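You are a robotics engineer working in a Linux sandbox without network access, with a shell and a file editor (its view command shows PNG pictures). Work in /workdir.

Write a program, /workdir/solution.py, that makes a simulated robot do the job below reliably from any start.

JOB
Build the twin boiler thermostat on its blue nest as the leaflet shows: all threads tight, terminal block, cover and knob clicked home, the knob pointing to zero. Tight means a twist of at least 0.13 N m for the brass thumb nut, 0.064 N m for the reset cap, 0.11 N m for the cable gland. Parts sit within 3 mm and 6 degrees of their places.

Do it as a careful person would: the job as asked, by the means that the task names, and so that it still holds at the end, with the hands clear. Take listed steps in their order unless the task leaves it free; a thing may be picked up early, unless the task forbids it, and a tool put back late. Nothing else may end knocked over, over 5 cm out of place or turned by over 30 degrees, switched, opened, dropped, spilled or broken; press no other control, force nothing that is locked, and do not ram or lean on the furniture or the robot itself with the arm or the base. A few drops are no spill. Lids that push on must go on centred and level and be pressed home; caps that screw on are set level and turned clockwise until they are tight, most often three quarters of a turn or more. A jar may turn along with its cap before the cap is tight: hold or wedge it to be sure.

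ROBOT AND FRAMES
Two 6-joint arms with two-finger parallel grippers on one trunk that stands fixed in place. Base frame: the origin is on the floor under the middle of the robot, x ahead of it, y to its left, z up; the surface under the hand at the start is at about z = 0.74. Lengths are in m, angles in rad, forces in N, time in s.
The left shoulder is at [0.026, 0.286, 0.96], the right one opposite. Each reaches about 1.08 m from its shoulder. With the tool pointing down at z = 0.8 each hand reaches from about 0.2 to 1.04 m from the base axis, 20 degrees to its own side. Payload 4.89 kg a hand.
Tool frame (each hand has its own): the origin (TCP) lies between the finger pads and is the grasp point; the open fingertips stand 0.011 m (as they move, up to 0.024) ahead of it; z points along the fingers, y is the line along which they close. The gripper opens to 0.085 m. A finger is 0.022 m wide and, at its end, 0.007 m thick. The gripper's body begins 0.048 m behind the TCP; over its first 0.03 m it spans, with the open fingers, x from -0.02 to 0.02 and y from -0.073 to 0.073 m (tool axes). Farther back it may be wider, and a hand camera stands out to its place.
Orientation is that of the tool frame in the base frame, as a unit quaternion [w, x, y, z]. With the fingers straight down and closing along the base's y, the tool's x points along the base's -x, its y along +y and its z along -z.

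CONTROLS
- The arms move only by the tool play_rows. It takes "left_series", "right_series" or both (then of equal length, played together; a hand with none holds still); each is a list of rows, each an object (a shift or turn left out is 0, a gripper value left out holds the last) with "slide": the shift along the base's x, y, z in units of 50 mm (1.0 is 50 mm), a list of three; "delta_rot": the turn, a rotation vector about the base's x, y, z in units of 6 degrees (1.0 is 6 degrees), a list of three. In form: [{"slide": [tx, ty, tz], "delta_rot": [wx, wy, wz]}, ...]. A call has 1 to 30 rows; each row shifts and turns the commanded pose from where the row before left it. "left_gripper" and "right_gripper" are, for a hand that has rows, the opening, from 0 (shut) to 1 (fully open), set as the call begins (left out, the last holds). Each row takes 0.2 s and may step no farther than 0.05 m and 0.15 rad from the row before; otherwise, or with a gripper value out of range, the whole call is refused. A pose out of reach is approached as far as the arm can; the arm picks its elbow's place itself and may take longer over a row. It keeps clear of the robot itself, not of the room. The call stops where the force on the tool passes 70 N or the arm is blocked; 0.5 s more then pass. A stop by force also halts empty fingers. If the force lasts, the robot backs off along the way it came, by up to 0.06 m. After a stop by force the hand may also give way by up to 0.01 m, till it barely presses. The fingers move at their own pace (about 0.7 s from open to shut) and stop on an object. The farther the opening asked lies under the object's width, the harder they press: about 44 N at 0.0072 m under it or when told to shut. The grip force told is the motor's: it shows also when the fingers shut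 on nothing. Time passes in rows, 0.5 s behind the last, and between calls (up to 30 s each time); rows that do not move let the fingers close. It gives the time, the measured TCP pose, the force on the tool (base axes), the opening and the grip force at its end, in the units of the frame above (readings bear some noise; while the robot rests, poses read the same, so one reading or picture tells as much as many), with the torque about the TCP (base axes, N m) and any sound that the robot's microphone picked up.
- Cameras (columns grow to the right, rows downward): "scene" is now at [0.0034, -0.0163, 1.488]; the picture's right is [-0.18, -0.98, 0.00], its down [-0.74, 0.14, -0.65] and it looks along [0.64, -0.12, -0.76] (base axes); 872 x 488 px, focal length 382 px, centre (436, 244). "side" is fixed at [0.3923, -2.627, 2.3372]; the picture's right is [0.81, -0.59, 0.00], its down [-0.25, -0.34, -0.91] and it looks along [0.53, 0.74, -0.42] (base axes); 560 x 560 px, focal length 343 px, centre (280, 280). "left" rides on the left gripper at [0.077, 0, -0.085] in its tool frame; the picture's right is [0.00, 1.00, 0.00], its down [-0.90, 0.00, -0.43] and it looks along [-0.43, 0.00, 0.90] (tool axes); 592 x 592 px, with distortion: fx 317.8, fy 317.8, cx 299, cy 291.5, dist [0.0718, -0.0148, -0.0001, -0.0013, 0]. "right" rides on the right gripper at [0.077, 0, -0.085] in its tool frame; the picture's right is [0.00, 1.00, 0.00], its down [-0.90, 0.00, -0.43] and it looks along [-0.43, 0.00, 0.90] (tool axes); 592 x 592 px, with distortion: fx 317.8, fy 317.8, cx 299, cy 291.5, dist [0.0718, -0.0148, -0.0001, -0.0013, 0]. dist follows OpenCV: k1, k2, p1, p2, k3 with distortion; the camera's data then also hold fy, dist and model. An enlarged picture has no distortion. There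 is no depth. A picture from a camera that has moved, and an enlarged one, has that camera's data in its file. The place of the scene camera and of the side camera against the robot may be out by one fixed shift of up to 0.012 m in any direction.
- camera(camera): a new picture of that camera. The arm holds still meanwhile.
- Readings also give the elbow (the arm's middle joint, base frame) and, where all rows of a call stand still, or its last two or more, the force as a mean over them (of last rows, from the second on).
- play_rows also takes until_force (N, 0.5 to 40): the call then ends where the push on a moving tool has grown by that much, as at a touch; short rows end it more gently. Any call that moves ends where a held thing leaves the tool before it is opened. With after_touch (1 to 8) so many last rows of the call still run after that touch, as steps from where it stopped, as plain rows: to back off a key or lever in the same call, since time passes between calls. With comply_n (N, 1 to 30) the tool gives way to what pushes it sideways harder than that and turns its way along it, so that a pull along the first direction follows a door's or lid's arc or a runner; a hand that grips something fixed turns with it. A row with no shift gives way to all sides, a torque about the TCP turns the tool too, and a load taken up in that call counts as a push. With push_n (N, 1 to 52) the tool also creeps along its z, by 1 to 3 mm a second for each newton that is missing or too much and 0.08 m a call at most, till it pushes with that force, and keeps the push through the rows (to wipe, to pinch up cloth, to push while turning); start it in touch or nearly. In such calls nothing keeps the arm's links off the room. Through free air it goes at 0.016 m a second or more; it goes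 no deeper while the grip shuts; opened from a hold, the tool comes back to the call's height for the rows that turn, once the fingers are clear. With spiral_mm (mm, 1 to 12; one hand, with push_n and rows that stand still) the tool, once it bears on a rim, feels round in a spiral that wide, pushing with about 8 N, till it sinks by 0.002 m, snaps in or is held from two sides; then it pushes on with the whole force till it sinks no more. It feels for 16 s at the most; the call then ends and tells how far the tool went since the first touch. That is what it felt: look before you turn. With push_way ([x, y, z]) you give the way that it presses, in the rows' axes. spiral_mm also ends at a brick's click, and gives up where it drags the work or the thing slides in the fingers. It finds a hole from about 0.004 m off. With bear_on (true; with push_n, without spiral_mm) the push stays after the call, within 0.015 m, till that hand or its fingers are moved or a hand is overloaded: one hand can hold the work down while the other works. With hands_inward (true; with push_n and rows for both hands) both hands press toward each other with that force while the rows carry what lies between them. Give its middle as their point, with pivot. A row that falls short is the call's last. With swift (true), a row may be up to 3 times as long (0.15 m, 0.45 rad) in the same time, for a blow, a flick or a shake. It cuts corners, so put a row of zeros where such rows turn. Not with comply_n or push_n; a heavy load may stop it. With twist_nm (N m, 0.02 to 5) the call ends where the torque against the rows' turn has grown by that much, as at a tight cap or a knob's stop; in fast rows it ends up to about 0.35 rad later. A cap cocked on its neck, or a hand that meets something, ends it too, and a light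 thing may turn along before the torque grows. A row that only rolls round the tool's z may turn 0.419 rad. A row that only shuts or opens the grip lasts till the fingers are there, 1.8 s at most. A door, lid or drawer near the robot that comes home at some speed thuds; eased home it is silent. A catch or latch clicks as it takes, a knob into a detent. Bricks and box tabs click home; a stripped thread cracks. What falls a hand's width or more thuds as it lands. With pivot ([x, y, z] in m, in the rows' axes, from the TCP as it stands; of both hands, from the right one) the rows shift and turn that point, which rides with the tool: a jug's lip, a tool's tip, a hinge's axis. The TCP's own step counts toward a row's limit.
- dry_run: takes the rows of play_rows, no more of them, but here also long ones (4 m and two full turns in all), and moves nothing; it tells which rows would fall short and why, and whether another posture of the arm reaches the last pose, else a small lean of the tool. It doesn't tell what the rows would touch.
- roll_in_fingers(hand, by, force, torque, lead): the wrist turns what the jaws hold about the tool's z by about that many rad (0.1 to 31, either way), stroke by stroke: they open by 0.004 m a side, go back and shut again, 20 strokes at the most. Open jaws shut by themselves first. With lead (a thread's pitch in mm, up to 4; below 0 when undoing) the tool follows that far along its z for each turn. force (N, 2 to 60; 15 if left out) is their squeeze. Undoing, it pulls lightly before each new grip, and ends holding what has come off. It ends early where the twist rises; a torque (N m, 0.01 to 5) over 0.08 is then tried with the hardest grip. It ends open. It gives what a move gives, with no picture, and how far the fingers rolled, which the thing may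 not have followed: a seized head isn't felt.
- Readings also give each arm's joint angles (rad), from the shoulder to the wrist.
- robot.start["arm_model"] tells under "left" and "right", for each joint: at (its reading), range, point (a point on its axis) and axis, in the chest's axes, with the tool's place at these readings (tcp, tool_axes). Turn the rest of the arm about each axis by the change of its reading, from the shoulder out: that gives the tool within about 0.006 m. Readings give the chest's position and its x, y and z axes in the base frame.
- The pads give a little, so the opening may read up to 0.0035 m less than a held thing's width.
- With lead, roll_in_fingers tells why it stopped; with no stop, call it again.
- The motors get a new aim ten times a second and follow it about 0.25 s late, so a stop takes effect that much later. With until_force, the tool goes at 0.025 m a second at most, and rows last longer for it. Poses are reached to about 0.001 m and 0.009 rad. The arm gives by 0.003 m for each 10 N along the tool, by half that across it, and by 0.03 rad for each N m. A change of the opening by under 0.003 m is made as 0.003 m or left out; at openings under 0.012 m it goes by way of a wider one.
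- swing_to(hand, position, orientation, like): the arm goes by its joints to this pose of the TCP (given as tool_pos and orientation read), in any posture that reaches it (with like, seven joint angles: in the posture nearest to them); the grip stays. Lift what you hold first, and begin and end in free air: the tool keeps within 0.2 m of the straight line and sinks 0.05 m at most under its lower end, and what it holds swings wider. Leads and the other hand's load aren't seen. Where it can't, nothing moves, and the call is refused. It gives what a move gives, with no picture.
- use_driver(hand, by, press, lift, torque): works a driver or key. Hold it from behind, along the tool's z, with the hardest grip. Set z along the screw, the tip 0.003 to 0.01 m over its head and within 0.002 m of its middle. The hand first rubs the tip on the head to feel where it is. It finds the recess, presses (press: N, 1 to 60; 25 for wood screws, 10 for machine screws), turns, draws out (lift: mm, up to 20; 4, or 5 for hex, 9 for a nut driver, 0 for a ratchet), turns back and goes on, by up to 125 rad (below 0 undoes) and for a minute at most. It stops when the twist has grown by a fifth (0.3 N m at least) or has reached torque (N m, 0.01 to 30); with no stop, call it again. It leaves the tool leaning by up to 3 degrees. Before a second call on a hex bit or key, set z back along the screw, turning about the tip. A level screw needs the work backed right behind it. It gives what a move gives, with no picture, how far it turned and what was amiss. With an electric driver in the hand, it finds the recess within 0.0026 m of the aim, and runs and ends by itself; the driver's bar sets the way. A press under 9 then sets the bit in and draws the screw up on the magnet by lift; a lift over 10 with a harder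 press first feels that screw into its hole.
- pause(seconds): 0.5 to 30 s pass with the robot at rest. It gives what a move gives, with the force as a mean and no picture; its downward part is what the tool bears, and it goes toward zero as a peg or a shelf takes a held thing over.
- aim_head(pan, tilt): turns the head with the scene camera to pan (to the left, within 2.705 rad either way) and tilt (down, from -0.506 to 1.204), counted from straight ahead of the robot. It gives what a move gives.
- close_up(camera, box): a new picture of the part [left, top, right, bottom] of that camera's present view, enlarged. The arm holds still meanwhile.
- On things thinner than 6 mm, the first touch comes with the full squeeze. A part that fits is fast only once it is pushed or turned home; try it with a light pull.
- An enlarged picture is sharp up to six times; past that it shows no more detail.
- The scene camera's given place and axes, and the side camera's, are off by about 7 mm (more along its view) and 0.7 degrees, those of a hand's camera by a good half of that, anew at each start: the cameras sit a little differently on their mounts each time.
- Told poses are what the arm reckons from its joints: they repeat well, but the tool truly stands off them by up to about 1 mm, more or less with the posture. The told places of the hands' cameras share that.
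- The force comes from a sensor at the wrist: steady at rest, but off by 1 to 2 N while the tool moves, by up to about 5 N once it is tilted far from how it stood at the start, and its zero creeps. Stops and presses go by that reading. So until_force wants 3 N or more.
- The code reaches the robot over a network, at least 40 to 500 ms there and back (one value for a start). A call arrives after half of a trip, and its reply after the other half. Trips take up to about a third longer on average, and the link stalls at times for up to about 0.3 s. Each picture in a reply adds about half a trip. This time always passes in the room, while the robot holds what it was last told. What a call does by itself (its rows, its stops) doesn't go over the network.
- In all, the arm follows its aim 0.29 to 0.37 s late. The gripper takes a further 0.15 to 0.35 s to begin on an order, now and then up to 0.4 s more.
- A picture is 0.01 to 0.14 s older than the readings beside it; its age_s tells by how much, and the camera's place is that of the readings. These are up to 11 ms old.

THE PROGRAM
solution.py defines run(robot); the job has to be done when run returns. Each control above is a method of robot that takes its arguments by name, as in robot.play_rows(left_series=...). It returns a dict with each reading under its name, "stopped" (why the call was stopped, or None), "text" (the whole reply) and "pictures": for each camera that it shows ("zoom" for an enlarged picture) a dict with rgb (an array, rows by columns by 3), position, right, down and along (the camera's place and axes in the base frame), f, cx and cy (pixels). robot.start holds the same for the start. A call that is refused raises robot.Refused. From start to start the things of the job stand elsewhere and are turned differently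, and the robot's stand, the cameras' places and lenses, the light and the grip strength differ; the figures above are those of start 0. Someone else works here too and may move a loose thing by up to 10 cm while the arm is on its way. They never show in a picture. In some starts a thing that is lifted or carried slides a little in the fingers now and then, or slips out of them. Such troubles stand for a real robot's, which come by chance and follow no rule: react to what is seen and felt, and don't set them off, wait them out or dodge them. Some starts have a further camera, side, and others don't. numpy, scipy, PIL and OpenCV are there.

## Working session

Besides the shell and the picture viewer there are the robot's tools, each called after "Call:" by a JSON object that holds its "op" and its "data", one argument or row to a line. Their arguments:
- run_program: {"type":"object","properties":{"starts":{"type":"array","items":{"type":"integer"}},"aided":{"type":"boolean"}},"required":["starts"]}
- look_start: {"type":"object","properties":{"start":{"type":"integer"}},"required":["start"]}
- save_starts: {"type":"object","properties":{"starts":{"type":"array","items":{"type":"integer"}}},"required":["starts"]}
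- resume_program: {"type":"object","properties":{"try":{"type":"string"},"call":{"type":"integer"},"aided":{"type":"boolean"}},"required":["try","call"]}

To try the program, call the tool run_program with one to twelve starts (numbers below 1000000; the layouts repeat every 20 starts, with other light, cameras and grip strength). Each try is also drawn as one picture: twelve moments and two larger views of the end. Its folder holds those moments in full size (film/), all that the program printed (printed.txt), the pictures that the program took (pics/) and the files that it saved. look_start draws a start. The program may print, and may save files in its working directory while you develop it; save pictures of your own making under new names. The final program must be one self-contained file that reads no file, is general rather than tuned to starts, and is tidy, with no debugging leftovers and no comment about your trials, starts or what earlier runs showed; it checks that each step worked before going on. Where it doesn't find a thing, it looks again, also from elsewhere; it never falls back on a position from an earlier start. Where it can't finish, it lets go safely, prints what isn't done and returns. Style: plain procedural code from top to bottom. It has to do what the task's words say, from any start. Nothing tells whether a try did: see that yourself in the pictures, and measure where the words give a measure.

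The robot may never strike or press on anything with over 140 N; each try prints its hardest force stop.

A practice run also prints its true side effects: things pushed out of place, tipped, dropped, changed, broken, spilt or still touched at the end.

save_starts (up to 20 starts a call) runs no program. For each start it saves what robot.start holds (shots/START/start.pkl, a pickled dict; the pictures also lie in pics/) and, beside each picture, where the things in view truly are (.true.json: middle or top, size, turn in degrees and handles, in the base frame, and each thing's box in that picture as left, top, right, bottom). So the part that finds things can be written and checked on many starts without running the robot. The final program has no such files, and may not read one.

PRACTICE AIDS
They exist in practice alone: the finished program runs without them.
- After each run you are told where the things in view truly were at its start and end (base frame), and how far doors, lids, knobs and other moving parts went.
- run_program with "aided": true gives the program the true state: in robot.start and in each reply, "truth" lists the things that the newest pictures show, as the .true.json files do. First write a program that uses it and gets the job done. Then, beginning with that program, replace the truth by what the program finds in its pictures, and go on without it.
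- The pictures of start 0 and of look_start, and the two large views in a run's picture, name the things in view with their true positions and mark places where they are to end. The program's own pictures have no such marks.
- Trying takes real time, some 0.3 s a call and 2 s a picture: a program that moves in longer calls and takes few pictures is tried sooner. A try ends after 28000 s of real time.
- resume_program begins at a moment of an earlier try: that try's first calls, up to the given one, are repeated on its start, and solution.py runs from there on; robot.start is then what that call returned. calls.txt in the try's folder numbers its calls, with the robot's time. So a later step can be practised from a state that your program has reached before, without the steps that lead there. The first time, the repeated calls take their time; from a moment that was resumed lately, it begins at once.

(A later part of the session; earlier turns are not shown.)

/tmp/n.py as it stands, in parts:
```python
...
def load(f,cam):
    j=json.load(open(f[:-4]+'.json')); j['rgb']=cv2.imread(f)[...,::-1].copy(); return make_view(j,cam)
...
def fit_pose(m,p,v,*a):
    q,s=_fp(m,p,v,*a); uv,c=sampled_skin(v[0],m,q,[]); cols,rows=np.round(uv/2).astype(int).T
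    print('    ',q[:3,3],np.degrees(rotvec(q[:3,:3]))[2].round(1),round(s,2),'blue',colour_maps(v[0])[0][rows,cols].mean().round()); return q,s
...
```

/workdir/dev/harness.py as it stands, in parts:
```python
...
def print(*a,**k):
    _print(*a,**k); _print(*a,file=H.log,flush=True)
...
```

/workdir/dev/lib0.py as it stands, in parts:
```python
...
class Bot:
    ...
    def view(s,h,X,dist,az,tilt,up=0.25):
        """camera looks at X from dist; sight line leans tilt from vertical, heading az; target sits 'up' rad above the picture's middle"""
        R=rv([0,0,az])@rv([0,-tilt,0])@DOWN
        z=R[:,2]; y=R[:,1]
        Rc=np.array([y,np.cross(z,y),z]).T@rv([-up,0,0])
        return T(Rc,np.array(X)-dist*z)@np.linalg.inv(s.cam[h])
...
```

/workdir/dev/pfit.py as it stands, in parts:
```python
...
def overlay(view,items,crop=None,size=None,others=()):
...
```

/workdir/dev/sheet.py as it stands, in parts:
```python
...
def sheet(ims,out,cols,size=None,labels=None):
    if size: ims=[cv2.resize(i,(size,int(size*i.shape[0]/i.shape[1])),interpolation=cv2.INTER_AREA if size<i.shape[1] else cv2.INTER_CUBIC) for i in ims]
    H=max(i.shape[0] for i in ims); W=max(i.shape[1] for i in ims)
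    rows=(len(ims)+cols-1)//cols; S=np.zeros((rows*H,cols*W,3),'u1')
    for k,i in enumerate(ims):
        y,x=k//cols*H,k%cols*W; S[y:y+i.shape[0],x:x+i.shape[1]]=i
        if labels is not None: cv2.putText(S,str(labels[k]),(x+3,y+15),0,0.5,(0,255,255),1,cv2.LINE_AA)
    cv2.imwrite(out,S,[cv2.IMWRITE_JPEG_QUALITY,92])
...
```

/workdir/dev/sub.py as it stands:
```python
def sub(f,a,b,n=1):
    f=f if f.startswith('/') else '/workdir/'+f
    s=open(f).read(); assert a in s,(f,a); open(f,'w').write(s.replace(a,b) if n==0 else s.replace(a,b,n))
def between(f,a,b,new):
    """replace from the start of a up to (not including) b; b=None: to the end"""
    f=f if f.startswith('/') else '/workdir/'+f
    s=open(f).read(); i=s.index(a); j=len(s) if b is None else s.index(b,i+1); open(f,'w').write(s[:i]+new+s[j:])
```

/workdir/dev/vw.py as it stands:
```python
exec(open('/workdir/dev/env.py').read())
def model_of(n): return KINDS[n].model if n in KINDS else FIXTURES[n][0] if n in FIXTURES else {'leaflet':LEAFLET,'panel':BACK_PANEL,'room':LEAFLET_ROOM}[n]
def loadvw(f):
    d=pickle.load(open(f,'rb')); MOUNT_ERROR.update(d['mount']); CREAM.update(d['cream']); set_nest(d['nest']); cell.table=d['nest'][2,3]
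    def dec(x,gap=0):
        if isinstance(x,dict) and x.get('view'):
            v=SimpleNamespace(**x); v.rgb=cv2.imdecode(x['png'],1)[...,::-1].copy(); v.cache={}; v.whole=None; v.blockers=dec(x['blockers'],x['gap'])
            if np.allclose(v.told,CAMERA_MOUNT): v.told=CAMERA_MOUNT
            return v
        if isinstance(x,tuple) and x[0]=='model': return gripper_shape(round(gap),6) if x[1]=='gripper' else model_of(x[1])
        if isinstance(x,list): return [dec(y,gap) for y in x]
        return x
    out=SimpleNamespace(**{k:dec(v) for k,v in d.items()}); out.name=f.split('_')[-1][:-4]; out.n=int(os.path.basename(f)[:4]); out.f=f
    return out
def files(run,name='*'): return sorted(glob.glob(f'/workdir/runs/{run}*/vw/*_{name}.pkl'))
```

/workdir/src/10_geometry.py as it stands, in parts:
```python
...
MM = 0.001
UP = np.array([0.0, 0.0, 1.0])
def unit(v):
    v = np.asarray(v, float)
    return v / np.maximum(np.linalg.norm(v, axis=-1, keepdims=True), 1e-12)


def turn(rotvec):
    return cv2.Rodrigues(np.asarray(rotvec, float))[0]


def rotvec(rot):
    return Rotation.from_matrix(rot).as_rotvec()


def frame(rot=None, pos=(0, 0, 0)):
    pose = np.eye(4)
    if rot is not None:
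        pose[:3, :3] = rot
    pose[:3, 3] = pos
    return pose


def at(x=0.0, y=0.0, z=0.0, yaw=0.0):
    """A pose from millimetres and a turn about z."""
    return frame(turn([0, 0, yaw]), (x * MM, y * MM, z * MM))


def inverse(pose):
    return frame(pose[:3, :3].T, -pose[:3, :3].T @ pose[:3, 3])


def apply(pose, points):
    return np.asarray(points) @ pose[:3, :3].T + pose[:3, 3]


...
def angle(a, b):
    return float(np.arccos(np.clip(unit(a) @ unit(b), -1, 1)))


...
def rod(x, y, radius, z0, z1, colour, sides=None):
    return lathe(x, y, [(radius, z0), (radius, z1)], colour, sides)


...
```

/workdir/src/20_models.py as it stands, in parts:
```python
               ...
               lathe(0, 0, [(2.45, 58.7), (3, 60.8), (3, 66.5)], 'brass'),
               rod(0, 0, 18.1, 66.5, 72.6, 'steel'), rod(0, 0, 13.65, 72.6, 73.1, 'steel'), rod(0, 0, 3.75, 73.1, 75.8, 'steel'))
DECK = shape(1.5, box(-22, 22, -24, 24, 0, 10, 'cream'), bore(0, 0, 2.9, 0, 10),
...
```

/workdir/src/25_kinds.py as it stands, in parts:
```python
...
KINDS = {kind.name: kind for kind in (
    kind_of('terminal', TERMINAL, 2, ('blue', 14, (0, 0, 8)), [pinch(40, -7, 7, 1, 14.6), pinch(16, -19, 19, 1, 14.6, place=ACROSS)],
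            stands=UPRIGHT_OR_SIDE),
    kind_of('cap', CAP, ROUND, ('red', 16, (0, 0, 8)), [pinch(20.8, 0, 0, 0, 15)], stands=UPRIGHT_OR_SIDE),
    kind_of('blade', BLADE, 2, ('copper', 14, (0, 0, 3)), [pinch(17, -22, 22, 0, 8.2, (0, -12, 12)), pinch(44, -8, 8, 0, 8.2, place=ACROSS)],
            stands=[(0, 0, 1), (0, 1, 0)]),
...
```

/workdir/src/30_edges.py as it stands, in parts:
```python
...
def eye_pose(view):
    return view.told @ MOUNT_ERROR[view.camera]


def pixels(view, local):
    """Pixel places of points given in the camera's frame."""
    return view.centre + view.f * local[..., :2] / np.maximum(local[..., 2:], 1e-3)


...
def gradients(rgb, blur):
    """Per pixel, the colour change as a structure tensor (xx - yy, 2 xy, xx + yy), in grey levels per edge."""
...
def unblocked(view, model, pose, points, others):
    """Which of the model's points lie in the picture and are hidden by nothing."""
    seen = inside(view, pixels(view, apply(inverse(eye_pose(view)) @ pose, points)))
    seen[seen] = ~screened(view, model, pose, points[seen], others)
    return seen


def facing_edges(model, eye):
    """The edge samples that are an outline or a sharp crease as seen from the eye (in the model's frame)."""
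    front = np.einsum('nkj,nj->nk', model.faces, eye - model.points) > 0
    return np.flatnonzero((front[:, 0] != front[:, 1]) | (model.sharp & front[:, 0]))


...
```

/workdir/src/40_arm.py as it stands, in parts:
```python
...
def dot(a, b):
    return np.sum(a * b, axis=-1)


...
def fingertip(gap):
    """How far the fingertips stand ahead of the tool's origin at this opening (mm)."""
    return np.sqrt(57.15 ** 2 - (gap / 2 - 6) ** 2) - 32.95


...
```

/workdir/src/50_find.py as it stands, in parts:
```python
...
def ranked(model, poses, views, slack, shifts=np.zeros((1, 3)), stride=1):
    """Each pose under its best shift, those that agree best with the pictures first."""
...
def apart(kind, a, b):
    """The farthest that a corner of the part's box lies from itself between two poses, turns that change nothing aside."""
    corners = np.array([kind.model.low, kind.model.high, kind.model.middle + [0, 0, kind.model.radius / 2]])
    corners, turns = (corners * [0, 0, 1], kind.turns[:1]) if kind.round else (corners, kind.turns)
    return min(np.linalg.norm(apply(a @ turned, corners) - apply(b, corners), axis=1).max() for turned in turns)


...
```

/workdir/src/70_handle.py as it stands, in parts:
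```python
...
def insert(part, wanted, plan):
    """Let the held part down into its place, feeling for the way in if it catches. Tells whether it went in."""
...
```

View /workdir/view/s.jpg

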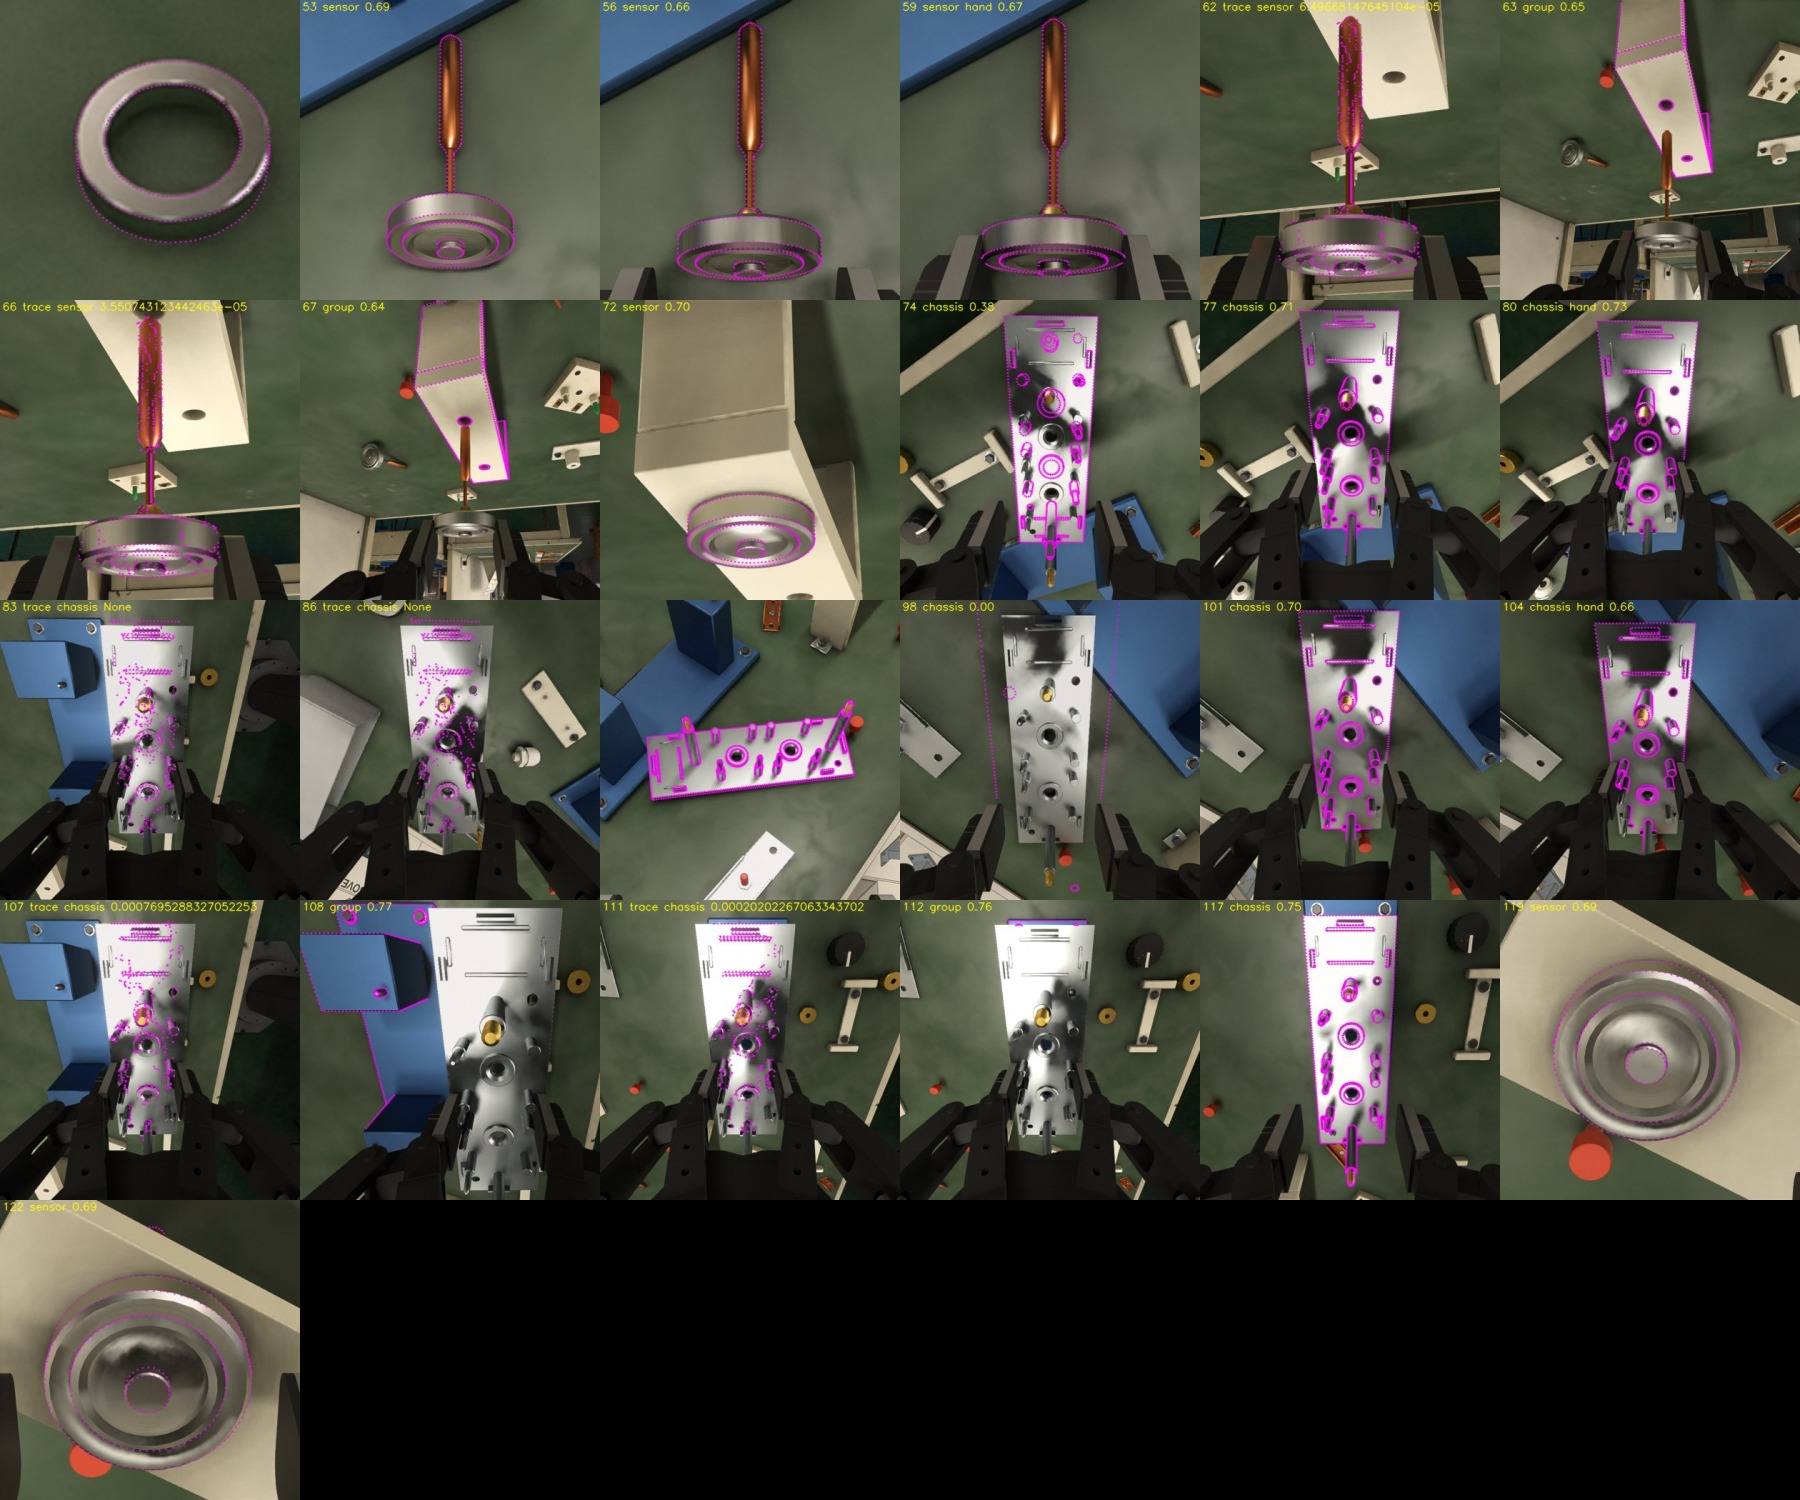

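```bash
cd /workdir; export OMP_NUM_THREADS=1 OPENBLAS_NUM_THREADS=1; cat > dev/inhand.py <<'E'
exec(open('/workdir/dev/vw.py').read())
SHINY=('steel','copper','brass')
def traced2(part, view):
    model, local = part.kind.model, inverse(eye_pose(view)) @ part.in_hand
    eye, tensor = inverse(local)[:3, 3], gradients(view.rgb, 1.5)
    own = facing_edges(model, eye); own = own[unblocked(view, model, part.in_hand, model.points[own], [])]
    skin = np.flatnonzero(dot(model.normals, eye - model.skin) > 0); skin = skin[unblocked(view, model, part.in_hand, model.skin[skin], [])]
    if len(skin) < 20: return model
    samples = apply(local, model.skin[skin])
    strength = np.sqrt(tensor[..., 2])
    rows, columns = np.nonzero(strength > 10)
    slope = np.arctan2(tensor[rows, columns, 1], tensor[rows, columns, 0]) / 2
    uv, normals = np.column_stack([columns, rows]), np.column_stack([np.cos(slope), np.sin(slope)])
    beside = [strength[tuple(np.clip(np.round(uv + side * normals), 0, len(strength) - 1).astype(int).T[::-1])] for side in (-1, 1)]
    distance, nearest = cKDTree(pixels(view, samples)).query(uv)
    depth = samples[nearest, 2:]
    points = apply(inverse(local), np.column_stack([(uv - view.centre) / view.f, np.ones(len(uv))]) * depth)
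    keep = np.flatnonzero((strength[rows, columns] >= np.maximum(*beside)) & (distance * depth[:, 0] / view.f < 0.9 * model.step)
                          & (np.abs(apply(part.in_hand, points)[:, 1]) < (part.width / 2 - 1) * MM) & ~np.isin(model.colours[skin[nearest]], SHINY))
    w = depth[keep,0]/view.f/model.step
    k=len(keep) // 600 + 1; keep = keep[::k]; w=w[::k]*k
    tangents=np.cross(UP, normals[keep] @ np.eye(2, 3)) @ local[:3, :3]
    P=np.concatenate([model.points[own],points[keep]])
    return SimpleNamespace(**{**vars(model), 'points': P, 'tangents': np.concatenate([model.tangents[own],tangents]),
        'faces': np.tile(unit(eye - P)[:, None], (1, 2, 1)), 'sharp': np.ones(len(P), bool),
        'weights': np.concatenate([model.weights[own],w]), 'radii': 0 * model.radii, 'templates': {}})
def hyp(part,trace,view):
    pads = at(z=fingertip(part.width) - 3)
    pitches = np.arange(-12, 13) * np.clip(1.5 * MM / part.kind.model.radius, 0.02, 0.06)
    poses = [pads @ frame(turn([0, pitch, 0])) @ inverse(pads) @ part.in_hand for pitch in pitches]
    shifts = np.array([(x, 0, z) for x in range(-12, 13) for z in range(-8, 15)]) * MM
    slid, s1 = fit_pose(trace, ranked(trace, poses, [view], MM, shifts)[0], [view], 2 * MM, [0.004, 0.0005, 0.004, 0.005, 0.1, 0.01])
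    pose, s0 = fit_pose(trace, part.in_hand, [view], 0.7 * MM, [0.001, 0.0005, 0.0005, 0.005, 0.02, 0.01])
    d=lambda p:f"{(apply(p,part.kind.model.middle)-apply(part.in_hand,part.kind.model.middle))[[0,2]]*1000} {np.degrees(rotvec(p[:3,:3]@part.in_hand[:3,:3].T))[1]:.1f}"
    return f"{s0:.2f} {d(pose)} | {s1:.2f} {d(slid)}" + (' <<<' if s1>s0+.04 and apart(part.kind,slid,pose)>.5*MM else '')+(' LOW' if max(s0,s1)<.33 else '')
if __name__=='__main__':
  np.set_printoptions(precision=1)
  for run in sys.argv[1:]:
    ref=None
    for f in files(run):
        nm=f.split('_')[-1][:-4]
        if nm not in KINDS and nm!='trace': continue
        d=pickle.load(open(f,'rb'))
        if nm in KINDS and not d['ride']: continue
        d=loadvw(f)
        if nm in KINDS: ref=d; part=None; continue
        if part is None:
            part=SimpleNamespace(kind=KINDS[d.kind],in_hand=ref.new,width=d.width); t2=traced2(part,ref.views[0]); s_ref=fit_pose(t2,part.in_hand,ref.views,.7*MM,[1e-5]*6)[1]
        print(run[-2:],d.n,d.kind,f'ref {s_ref:.2f} |',hyp(part,t2,d.views[0]),f'  was {apart(part.kind,d.new,ref.new)*1000:.1f}',flush=True)
E
(python3 dev/inhand.py 014_start40 014_start41 014_start43 014_start54 > /tmp/a.txt & python3 dev/inhand.py 014_start50 014_start52 014_start55 > /tmp/b.txt; wait); cat /tmp/a.txt /tmp/b.txt | wc -l;  cat /tmp/a.txt /tmp/b.txt | grep -e '<<<' -e LOW -e 'was [1-9]' | head -80
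```

```text
343
40 104 sensor ref 0.62 | 0.47 [0.2 0.1] 0.2 | 0.51 [-5.3 12. ] -0.7   was 13.5
40 108 sensor ref 0.62 | 0.47 [0.2 0.1] 0.2 | 0.57 [-3.2  7.1] -1.6 <<<   was 13.5
40 221 sensor ref 0.69 | 0.40 [0.2 0.2] 0.7 | 0.53 [-3.3 13.4] 1.6 <<<   was 18.9
40 225 sensor ref 0.69 | 0.43 [0.2 0.2] 0.8 | 0.52 [-2.7 10.6] -0.2 <<<   was 18.9
40 232 sensor ref 0.69 | 0.39 [-0.  -0.1] 0.4 | 0.45 [-7.9 15.5] -6.7 <<<   was 24.7
40 238 sensor ref 0.69 | 0.30 [0.1 0.1] 0.4 | 0.45 [ 8.9 -1.6] 10.4 <<<   was 24.7
40 241 sensor ref 0.69 | 0.30 [0.2 0. ] 0.4 | 0.41 [ 9.  -0.7] 11.5 <<<   was 24.7
40 332 sensor ref 0.70 | 0.68 [-0.5  0.2] -0.7 | 0.54 [-4.7  8.7] -0.4   was 1.6
40 338 sensor ref 0.70 | 0.68 [-0.7  0.2] -1.1 | 0.52 [-5.4  9.5] -0.8   was 1.6
43 290 blade ref 0.67 | 0.76 [0.1 0.1] -0.2 | 0.81 [-1.7  3.2] -2.6 <<<   was 0.0
43 357 spring ref 0.67 | 0.58 [-0.  0.] 0.1 | 0.63 [-5.3 11.1] -33.7 <<<   was 0.0
43 791 gland ref 0.75 | 0.48 [-0.2 -0. ] 0.5 | 0.59 [ 0.1 -0.2] 4.5 <<<   was 2.2
43 795 gland ref 0.75 | 0.50 [-0.2 -0. ] 0.8 | 0.62 [ 0.1 -0.2] 4.5 <<<   was 2.2
43 930 gland ref 0.75 | 0.27 [0.1 0.1] -0.2 | 0.59 [-0.8 -3.6] 0.6 <<<   was 6.6
43 934 gland ref 0.75 | 0.32 [0.2 0. ] -0.0 | 0.59 [-0.6 -4. ] 0.3 <<<   was 6.6
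43 1058 gland ref 0.70 | 0.25 [-0.1 -0. ] 0.0 | 0.51 [ 0.3 -3.2] 2.9 <<<   was 4.1
43 1062 gland ref 0.70 | 0.26 [-0.1  0. ] 0.0 | 0.52 [-0.6 -1.8] 3.4 <<<   was 4.1
50 84 chassis ref 0.68 | 0.38 [ 0.2 -0.1] -0.0 | 0.47 [-3.1  6.1] 5.0 <<<   was 0.0
50 252 sensor ref 0.66 | 0.34 [-0.2  0. ] -0.6 | 0.33 [-16.6  17. ] -22.5   was 14.4
50 256 sensor ref 0.66 | 0.34 [-0.2  0. ] -0.5 | 0.43 [-12.6  14.4] -12.2 <<<   was 14.4
50 380 deck ref 0.79 | 0.24 [0.1 0.1] 0.0 | 0.32 [-7.  10.8] -2.7 <<< LOW   was 2.8
50 383 deck ref 0.79 | 0.24 [0.1 0.1] -0.0 | 0.78 [-0.3  2.8] 0.1 <<<   was 2.8
50 386 deck ref 0.79 | 0.24 [0.2 0.1] 0.1 | 0.78 [-0.3  2.7] 0.2 <<<   was 2.8
50 624 nut ref 0.74 | 0.75 [-0.2  0.4] 0.4 | 0.80 [-1.7  2.2] -0.3 <<<   was 0.0
52 176 sensor ref 0.62 | 0.65 [ 0.1 -0.1] 0.0 | 0.70 [ 1.5 -0.7] 2.3 <<<   was 0.0
52 683 gland ref 0.71 | 0.23 [0.2 0. ] -0.1 | 0.52 [5.6 3.7] 50.3 <<<   was 17.0
52 738 gland ref 0.81 | 0.20 [-0.1 -0. ] -0.1 | 0.17 [-12.2   5.2] 41.8 LOW   was 0.0
52 769 gland ref 0.79 | 0.18 [-0.1 -0. ] 0.1 | 0.18 [-10.5   3.4] 38.5 LOW   was 0.0
52 795 gland ref 0.79 | 0.24 [-0. -0.] 0.1 | 0.20 [ 8.1 -3.4] 43.0 LOW   was 0.0
52 801 gland ref 0.79 | 0.19 [-0.3 -0. ] 0.5 | 0.16 [-14.1   7.2] 41.8 LOW   was 0.0
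55 661 gland ref 0.75 | 0.53 [-0.7  0. ] 0.3 | 0.62 [-2.6  3.1] 2.1 <<<   was 1.5
55 665 gland ref 0.75 | 0.55 [-0.7  0. ] 0.3 | 0.66 [-2.1  2.3] 1.7 <<<   was 1.5
```

```bash
cd /workdir; export OMP_NUM_THREADS=1 OPENBLAS_NUM_THREADS=1; cat > dev/pairs.py <<'E'
exec(open('/workdir/dev/vw.py').read())
ims=[]
for a in sys.argv[2:]:
    run,n=a.split(':'); run=sys.argv[1]+'_start'+run; n=int(n); ref=None
    for f in files(run):
        nm=f.split('_')[-1][:-4]; k=int(os.path.basename(f)[:4])
        if k>n: break
        if nm in KINDS and pickle.load(open(f,'rb'))['ride']: ref=f
        if nm=='trace' and k==n:
            r=loadvw(ref); d=loadvw(f); m=KINDS[d.kind].model
            for v,t in((r.views[0],f'{a} ref {r.n}'),(d.views[0],a)):
                im=overlay(v,[(m,r.new)],1.25,450,k=2,rad=10); cv2.putText(im,t,(3,14),0,.5,(0,255,255),1,cv2.LINE_AA); ims.append(im)
sheet(ims,'/workdir/view/s.jpg',4,450)
E
python3 dev/pairs.py 014 40:104 40:221 40:238 50:252 50:84 41:83 43:791 55:661
```

```text
(no output)
```

View /workdir/view/s.jpg

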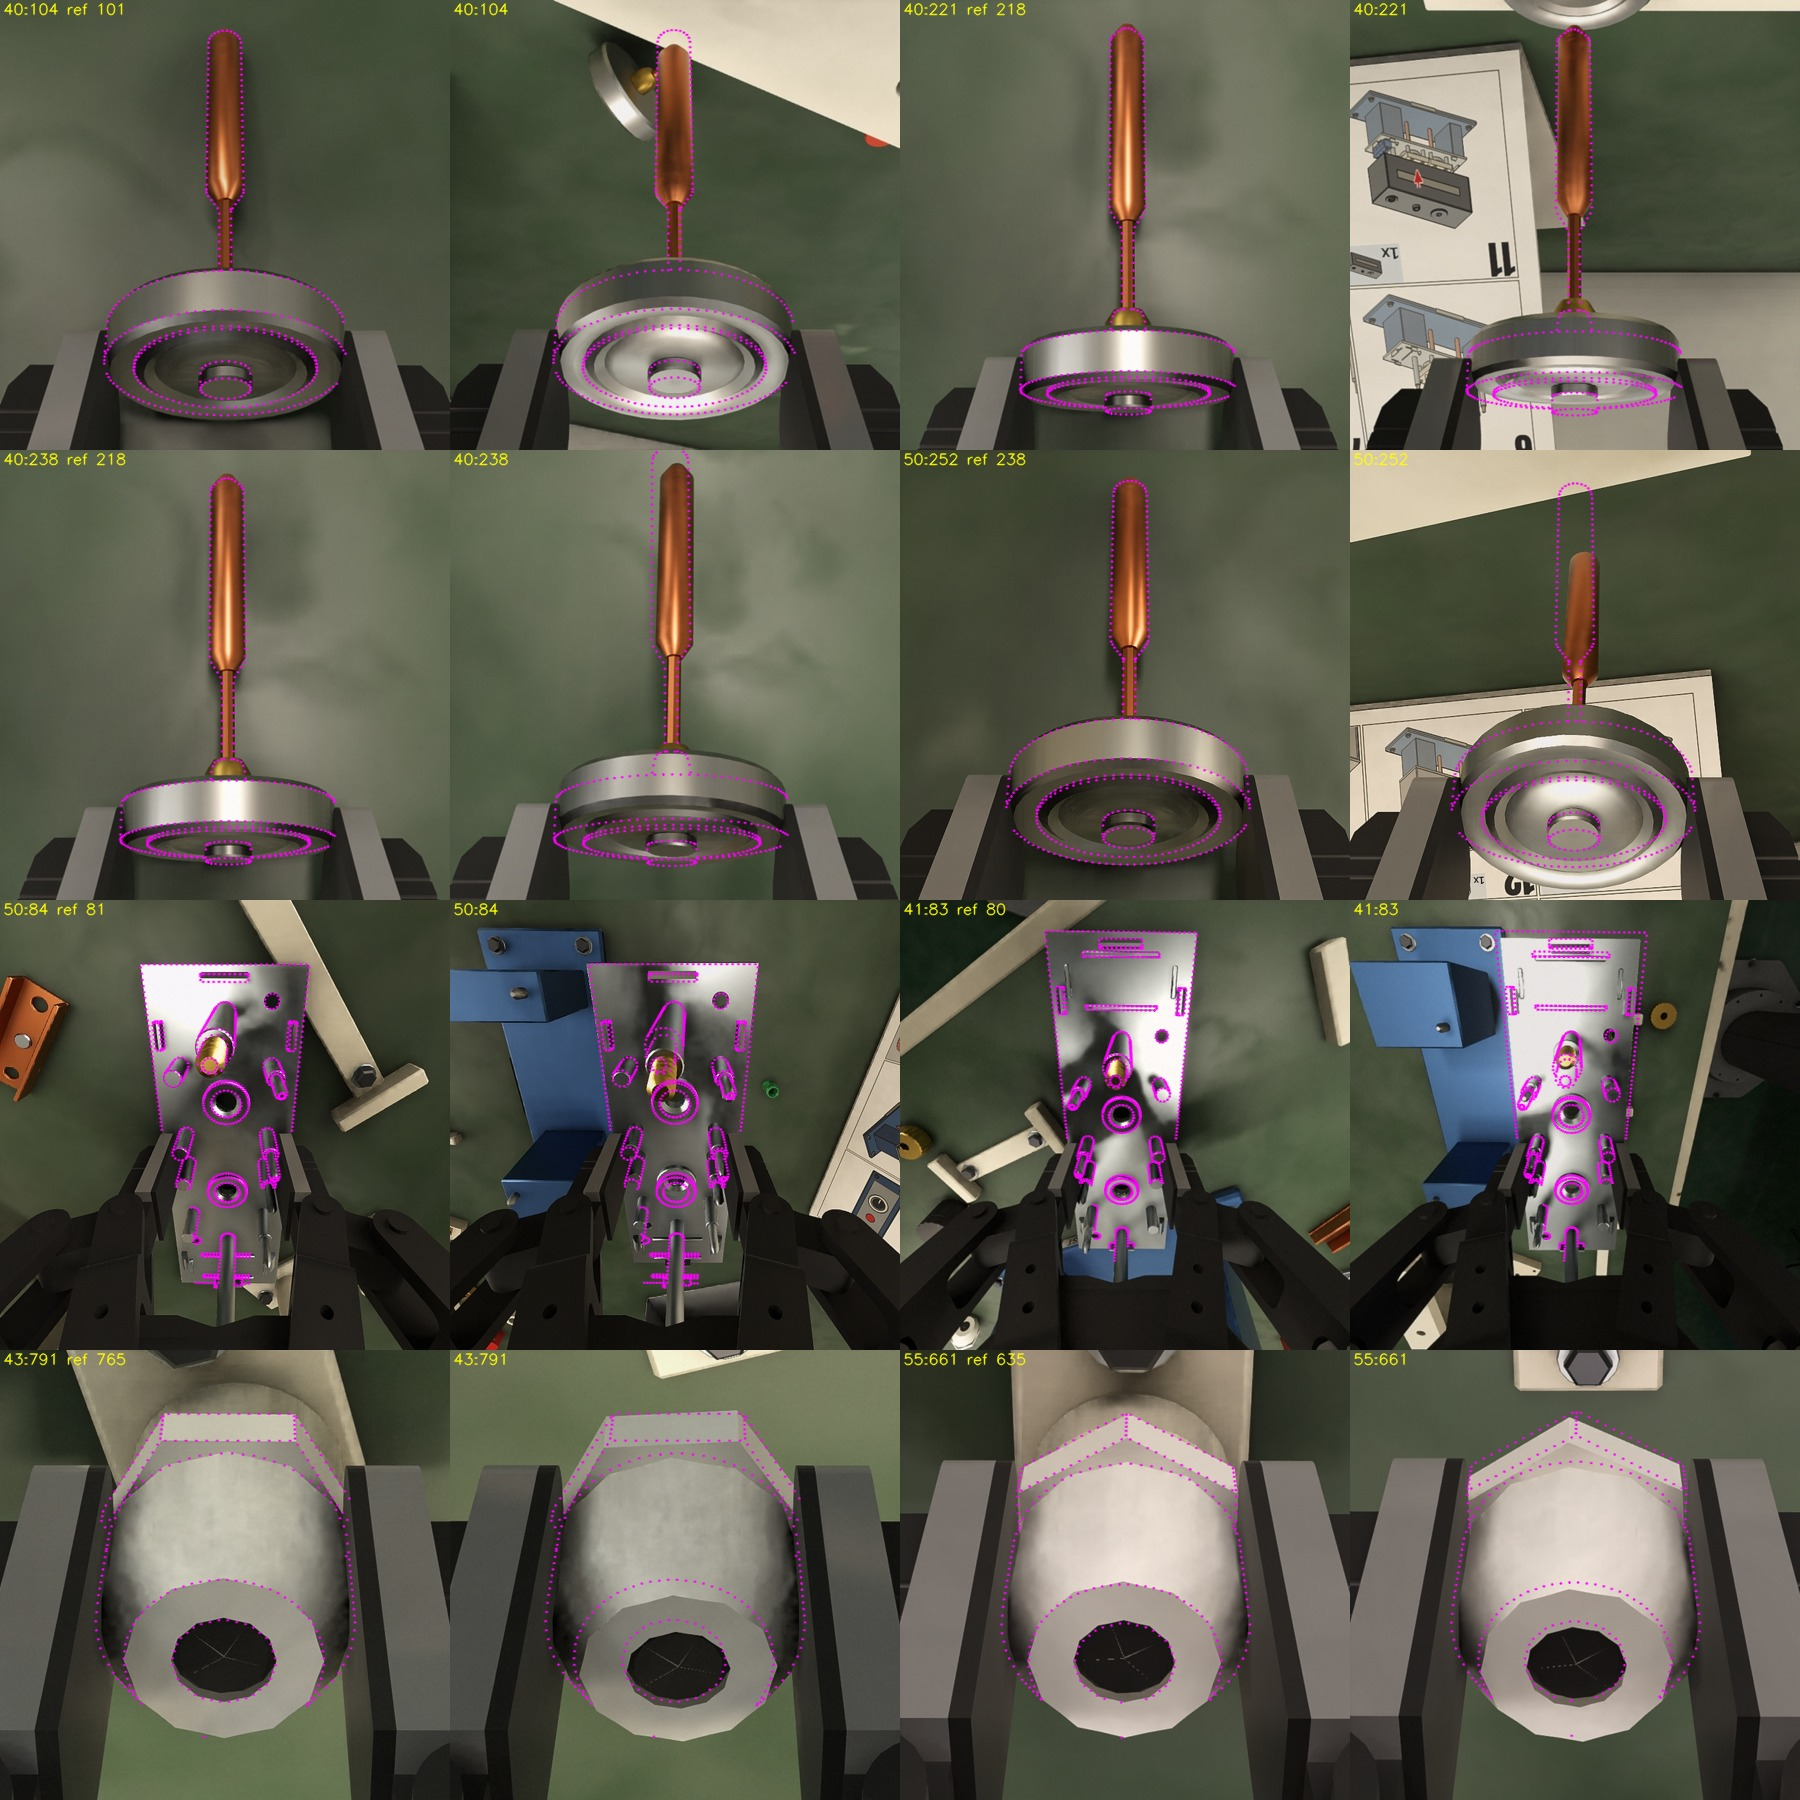

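```bash
cd /workdir; export OMP_NUM_THREADS=1 OPENBLAS_NUM_THREADS=1; python3 - <<'E'
import sys; sys.path.insert(0,'dev')
from sub import *
sub('src/20_models.py',"""               rod(0, 0, 18.1, 66.5, 72.6, 'steel'), rod(0, 0, 13.65, 72.6, 73.1, 'steel'), rod(0, 0, 3.75, 73.1, 75.8, 'steel'))""",
"""               rod(0, 0, 18.1, 66.5, 72.6, 'steel'), rod(0, 0, 13.65, 72.6, 73.1, 'steel'), rod(0, 0, 3.75, 73.1, 75.8, 'steel'))""")
E
cat dev/pfit2.py | head -60; cat > /tmp/s.py <<'E'
exec(open('/workdir/dev/vw.py').read())
F=[f for r in ('014','012','009') for f in files(r,'sensor')]
print(len(F)); ims=[]
for f in F:
    d=loadvw(f)
    if d.ride or len(d.views)!=1: continue
    v=d.views[0]; q=inverse(eye_pose(v))@d.new; dist=np.linalg.norm(apply(q,[0,0,.07])); print(f[14:],round(dist,3),np.degrees(angle(q[:3,2],-apply(q,[0,0,.07]))).round(),d.new[2,2].round(2))
E
python3 /tmp/s.py | awk '$2<0.14' | head -50
```

```text
class Par:
    def __init__(s): s.v={}
    def __call__(s,n,d): return s.v.setdefault(n,float(d))
def edges_of(parts): return np.concatenate([stack_edges(q) for q in parts])
def pfit(items,views,reaches=(4,2,1,.6),cal=(),vs=(0.3e-3,0.3e-3,0.3e-3,1e-3,1e-3,1e-3),psd=2.0,verbose=True,others=()):
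    """items: list of dict(fn,step,pose,spread,par). returns with item['pose'], item['model'] updated"""
    n=0; sp=[]
    for it in items:
        it.setdefault('par',Par()); it['fn'](it['par']); it['names']=list(it['par'].v); it['v0']=np.array(list(it['par'].v.values())); it['o']=n; n+=6+len(it['names'])
        sp+=list(it.get('spread',[.01]*3+[.1]*3))+[psd*1e-3]*len(it['names']); it['pose0']=it['pose']
    co={}
    for h in cal: co[h]=n; n+=6; sp+=[.005]*3+[.01]*3
    for v in views: v.o=n; n+=6; sp+=list(vs); v.cam0=getattr(v,'cam0',v.camera); v.camera=('v',id(v))
    M0={h:MOUNT_ERROR[h].copy() for h in('left','right')}
    sp=np.array(sp); x=np.zeros(n)
    def mount(v,x): return M0[v.cam0]@(twist(x[co[v.cam0]:co[v.cam0]+6]) if v.cam0 in co else np.eye(4))@twist(x[v.o:v.o+6])
    def setp(it,x): it['par'].v=dict(zip(it['names'],it['v0']+1000*x[it['o']+6:it['o']+6+len(it['names'])])); return it['fn'](it['par'])
    def pose(it,x): return it['pose0']@twist(x[it['o']:it['o']+6])
    def update():
        for v in views: MOUNT_ERROR[v.camera]=mount(v,x)
        for it in items: it['model']=shape(it['step'],*setp(it,x)); it['pose']=pose(it,x)
    for reach in reaches:
        update(); Ms=[]
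        for it in items:
            md=it['model']; dP=[]
            for k in range(len(it['names'])):
                y=x.copy(); y[it['o']+6+k]+=1e-5; e=edges_of(setp(it,y)); dP.append(e[md.index,0]*(1-md.share)+e[md.index,1]*md.share)
            setp(it,x)
            for v in views:
                if 'ids' in it and v.i not in it['ids']: continue
                if share_in_view(v,md,it['pose'])<.25: continue
                m=match_edges(v,md,it['pose'],reach*MM,[(o['model'],o['pose']) for o in items if o is not it]+list(others))
                if not m: continue
                loc=lambda y:inverse(v.told@mount(v,y))@pose(it,y)
                L=loc(x); base=across_edges(m,L); J=np.zeros((len(base),n))
                for k in list(range(it['o'],it['o']+6))+list(range(v.o,v.o+6))+(list(range(co[v.cam0],co[v.cam0]+6)) if v.cam0 in co else []):
                    y=x.copy(); y[k]+=1e-5; J[:,k]=across_edges(m,loc(y))-base
                for k,q in enumerate(dP): J[:,it['o']+6+k]=np.sum(pixels(v,apply(L,q[m.chosen]))*m.normals,1)-base
                cols=np.flatnonzero(np.abs(J).sum(0)>0); m.cols=cols; Ms.append((m,base,J[:,cols]/1e-5/m.scale,it,v)); v.cache.clear()
        ch=np.zeros(n)
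        for share in (1,.8,.65,.5,.5,.5):
            w=reach*MM/2.2*share; A=np.diag(1/sp**2); b=-(x+ch)/sp**2
            for m,base,J,it,v in Ms:
                pull,tr,_=assign(m,base+J@ch[m.cols]*m.scale,w); tr=tr*.25/max(w,1/m.scale,1e-4)**2; A[np.ix_(m.cols,m.cols)]+=J.T@(J*tr[:,None]); b[m.cols]+=J.T@(pull*tr)
            ch+=np.linalg.solve(A,b)
        x+=ch
    update(); sd=np.sqrt(np.diag(np.linalg.inv(A)))
    for it in items:
        sc=[(m.weights@assign(m,base+J@ch[m.cols]*m.scale,.3*MM)[2])/m.weights.sum() for m,base,J,i,v in Ms if i is it]
        if verbose: print(it.get('name'),'pos',it['pose'][:3,3]*1000,'ypr',Rotation.from_matrix(it['pose'][:3,:3]).as_euler('ZYX',degrees=True),'score %.2f'%np.mean(sc)); print('   ',' '.join(f"{k}={val:.2f}"+('?' if sd[it['o']+6+i]>3e-4 else '') for i,(k,val) in enumerate(it['par'].v.items())))
    for h in cal:
        MOUNT_ERROR[h]=M0[h]@twist(x[co[h]:co[h]+6]); print(h,np.r_[MOUNT_ERROR[h][:3,3],rotvec(MOUNT_ERROR[h][:3,:3])]*1000,'sd',sd[co[h]:co[h]+6]*1000)
    for v in views: v.dx=x[v.o:v.o+6]; v.fitted=eye_pose(v); v.camera=v.cam0
    return items
204
014_start40/vw/0079_0030_sensor.pkl 0.135 41.0 0.21
014_start40/vw/0098_0037_sensor.pkl 0.136 60.0 0.23
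014_start40/vw/0196_0052_sensor.pkl 0.136 109.0 0.19
014_start40/vw/0215_0059_sensor.pkl 0.136 75.0 0.23
014_start40/vw/0326_0075_sensor.pkl 0.135 45.0 0.23
014_start40/vw/0414_0085_sensor.pkl 0.139 33.0 1.0
014_start50/vw/0123_0048_sensor.pkl 0.135 56.0 0.23
014_start50/vw/0193_0077_sensor.pkl 0.134 60.0 0.23
014_start50/vw/0214_0086_sensor.pkl 0.139 32.0 1.0
014_start50/vw/0235_0095_sensor.pkl 0.134 60.0 0.24
014_start50/vw/0268_0108_sensor.pkl 0.138 32.0 1.0
014_start52/vw/0072_0032_sensor.pkl 0.138 108.0 0.2
014_start52/vw/0110_0044_sensor.pkl 0.136 45.0 0.22
014_start52/vw/0166_0067_sensor.pkl 0.138 75.0 0.25
014_start54/vw/0080_0032_sensor.pkl 0.132 91.0 0.22
014_start54/vw/0109_0042_sensor.pkl 0.135 32.0 1.0
014_start54/vw/0130_0051_sensor.pkl 0.13 110.0 0.2
014_start54/vw/0223_0066_sensor.pkl 0.129 45.0 0.23
014_start54/vw/0244_0076_sensor.pkl 0.136 33.0 1.0
```

```bash
cd /workdir; export OMP_NUM_THREADS=1 OPENBLAS_NUM_THREADS=1; cat > /tmp/s.py <<'E'
exec(open('/workdir/dev/vw.py').read())
F=['014_start40/vw/0196_0052','014_start54/vw/0080_0032','014_start52/vw/0166_0067','014_start50/vw/0193_0077','014_start52/vw/0110_0044','014_start54/vw/0244_0076']
ims=[]
for f in F:
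    d=loadvw('/workdir/runs/'+f+'_sensor.pkl'); v=d.views[0]
    uv=pixels(v,apply(inverse(eye_pose(v))@d.new,[[0,0,.066]]))[0]; r=int(v.f*.024/.135); x,y=uv.astype(int)
    im=cv2.copyMakeBorder(v.rgb[...,::-1],r,r,r,r,0)[y:y+2*r,x:x+2*r]; ims.append(cv2.resize(im,(600,600),interpolation=cv2.INTER_CUBIC))
sheet(ims,'/workdir/view/s.jpg',3,600)
E
python3 /tmp/s.py
```

```text
(no output)
```

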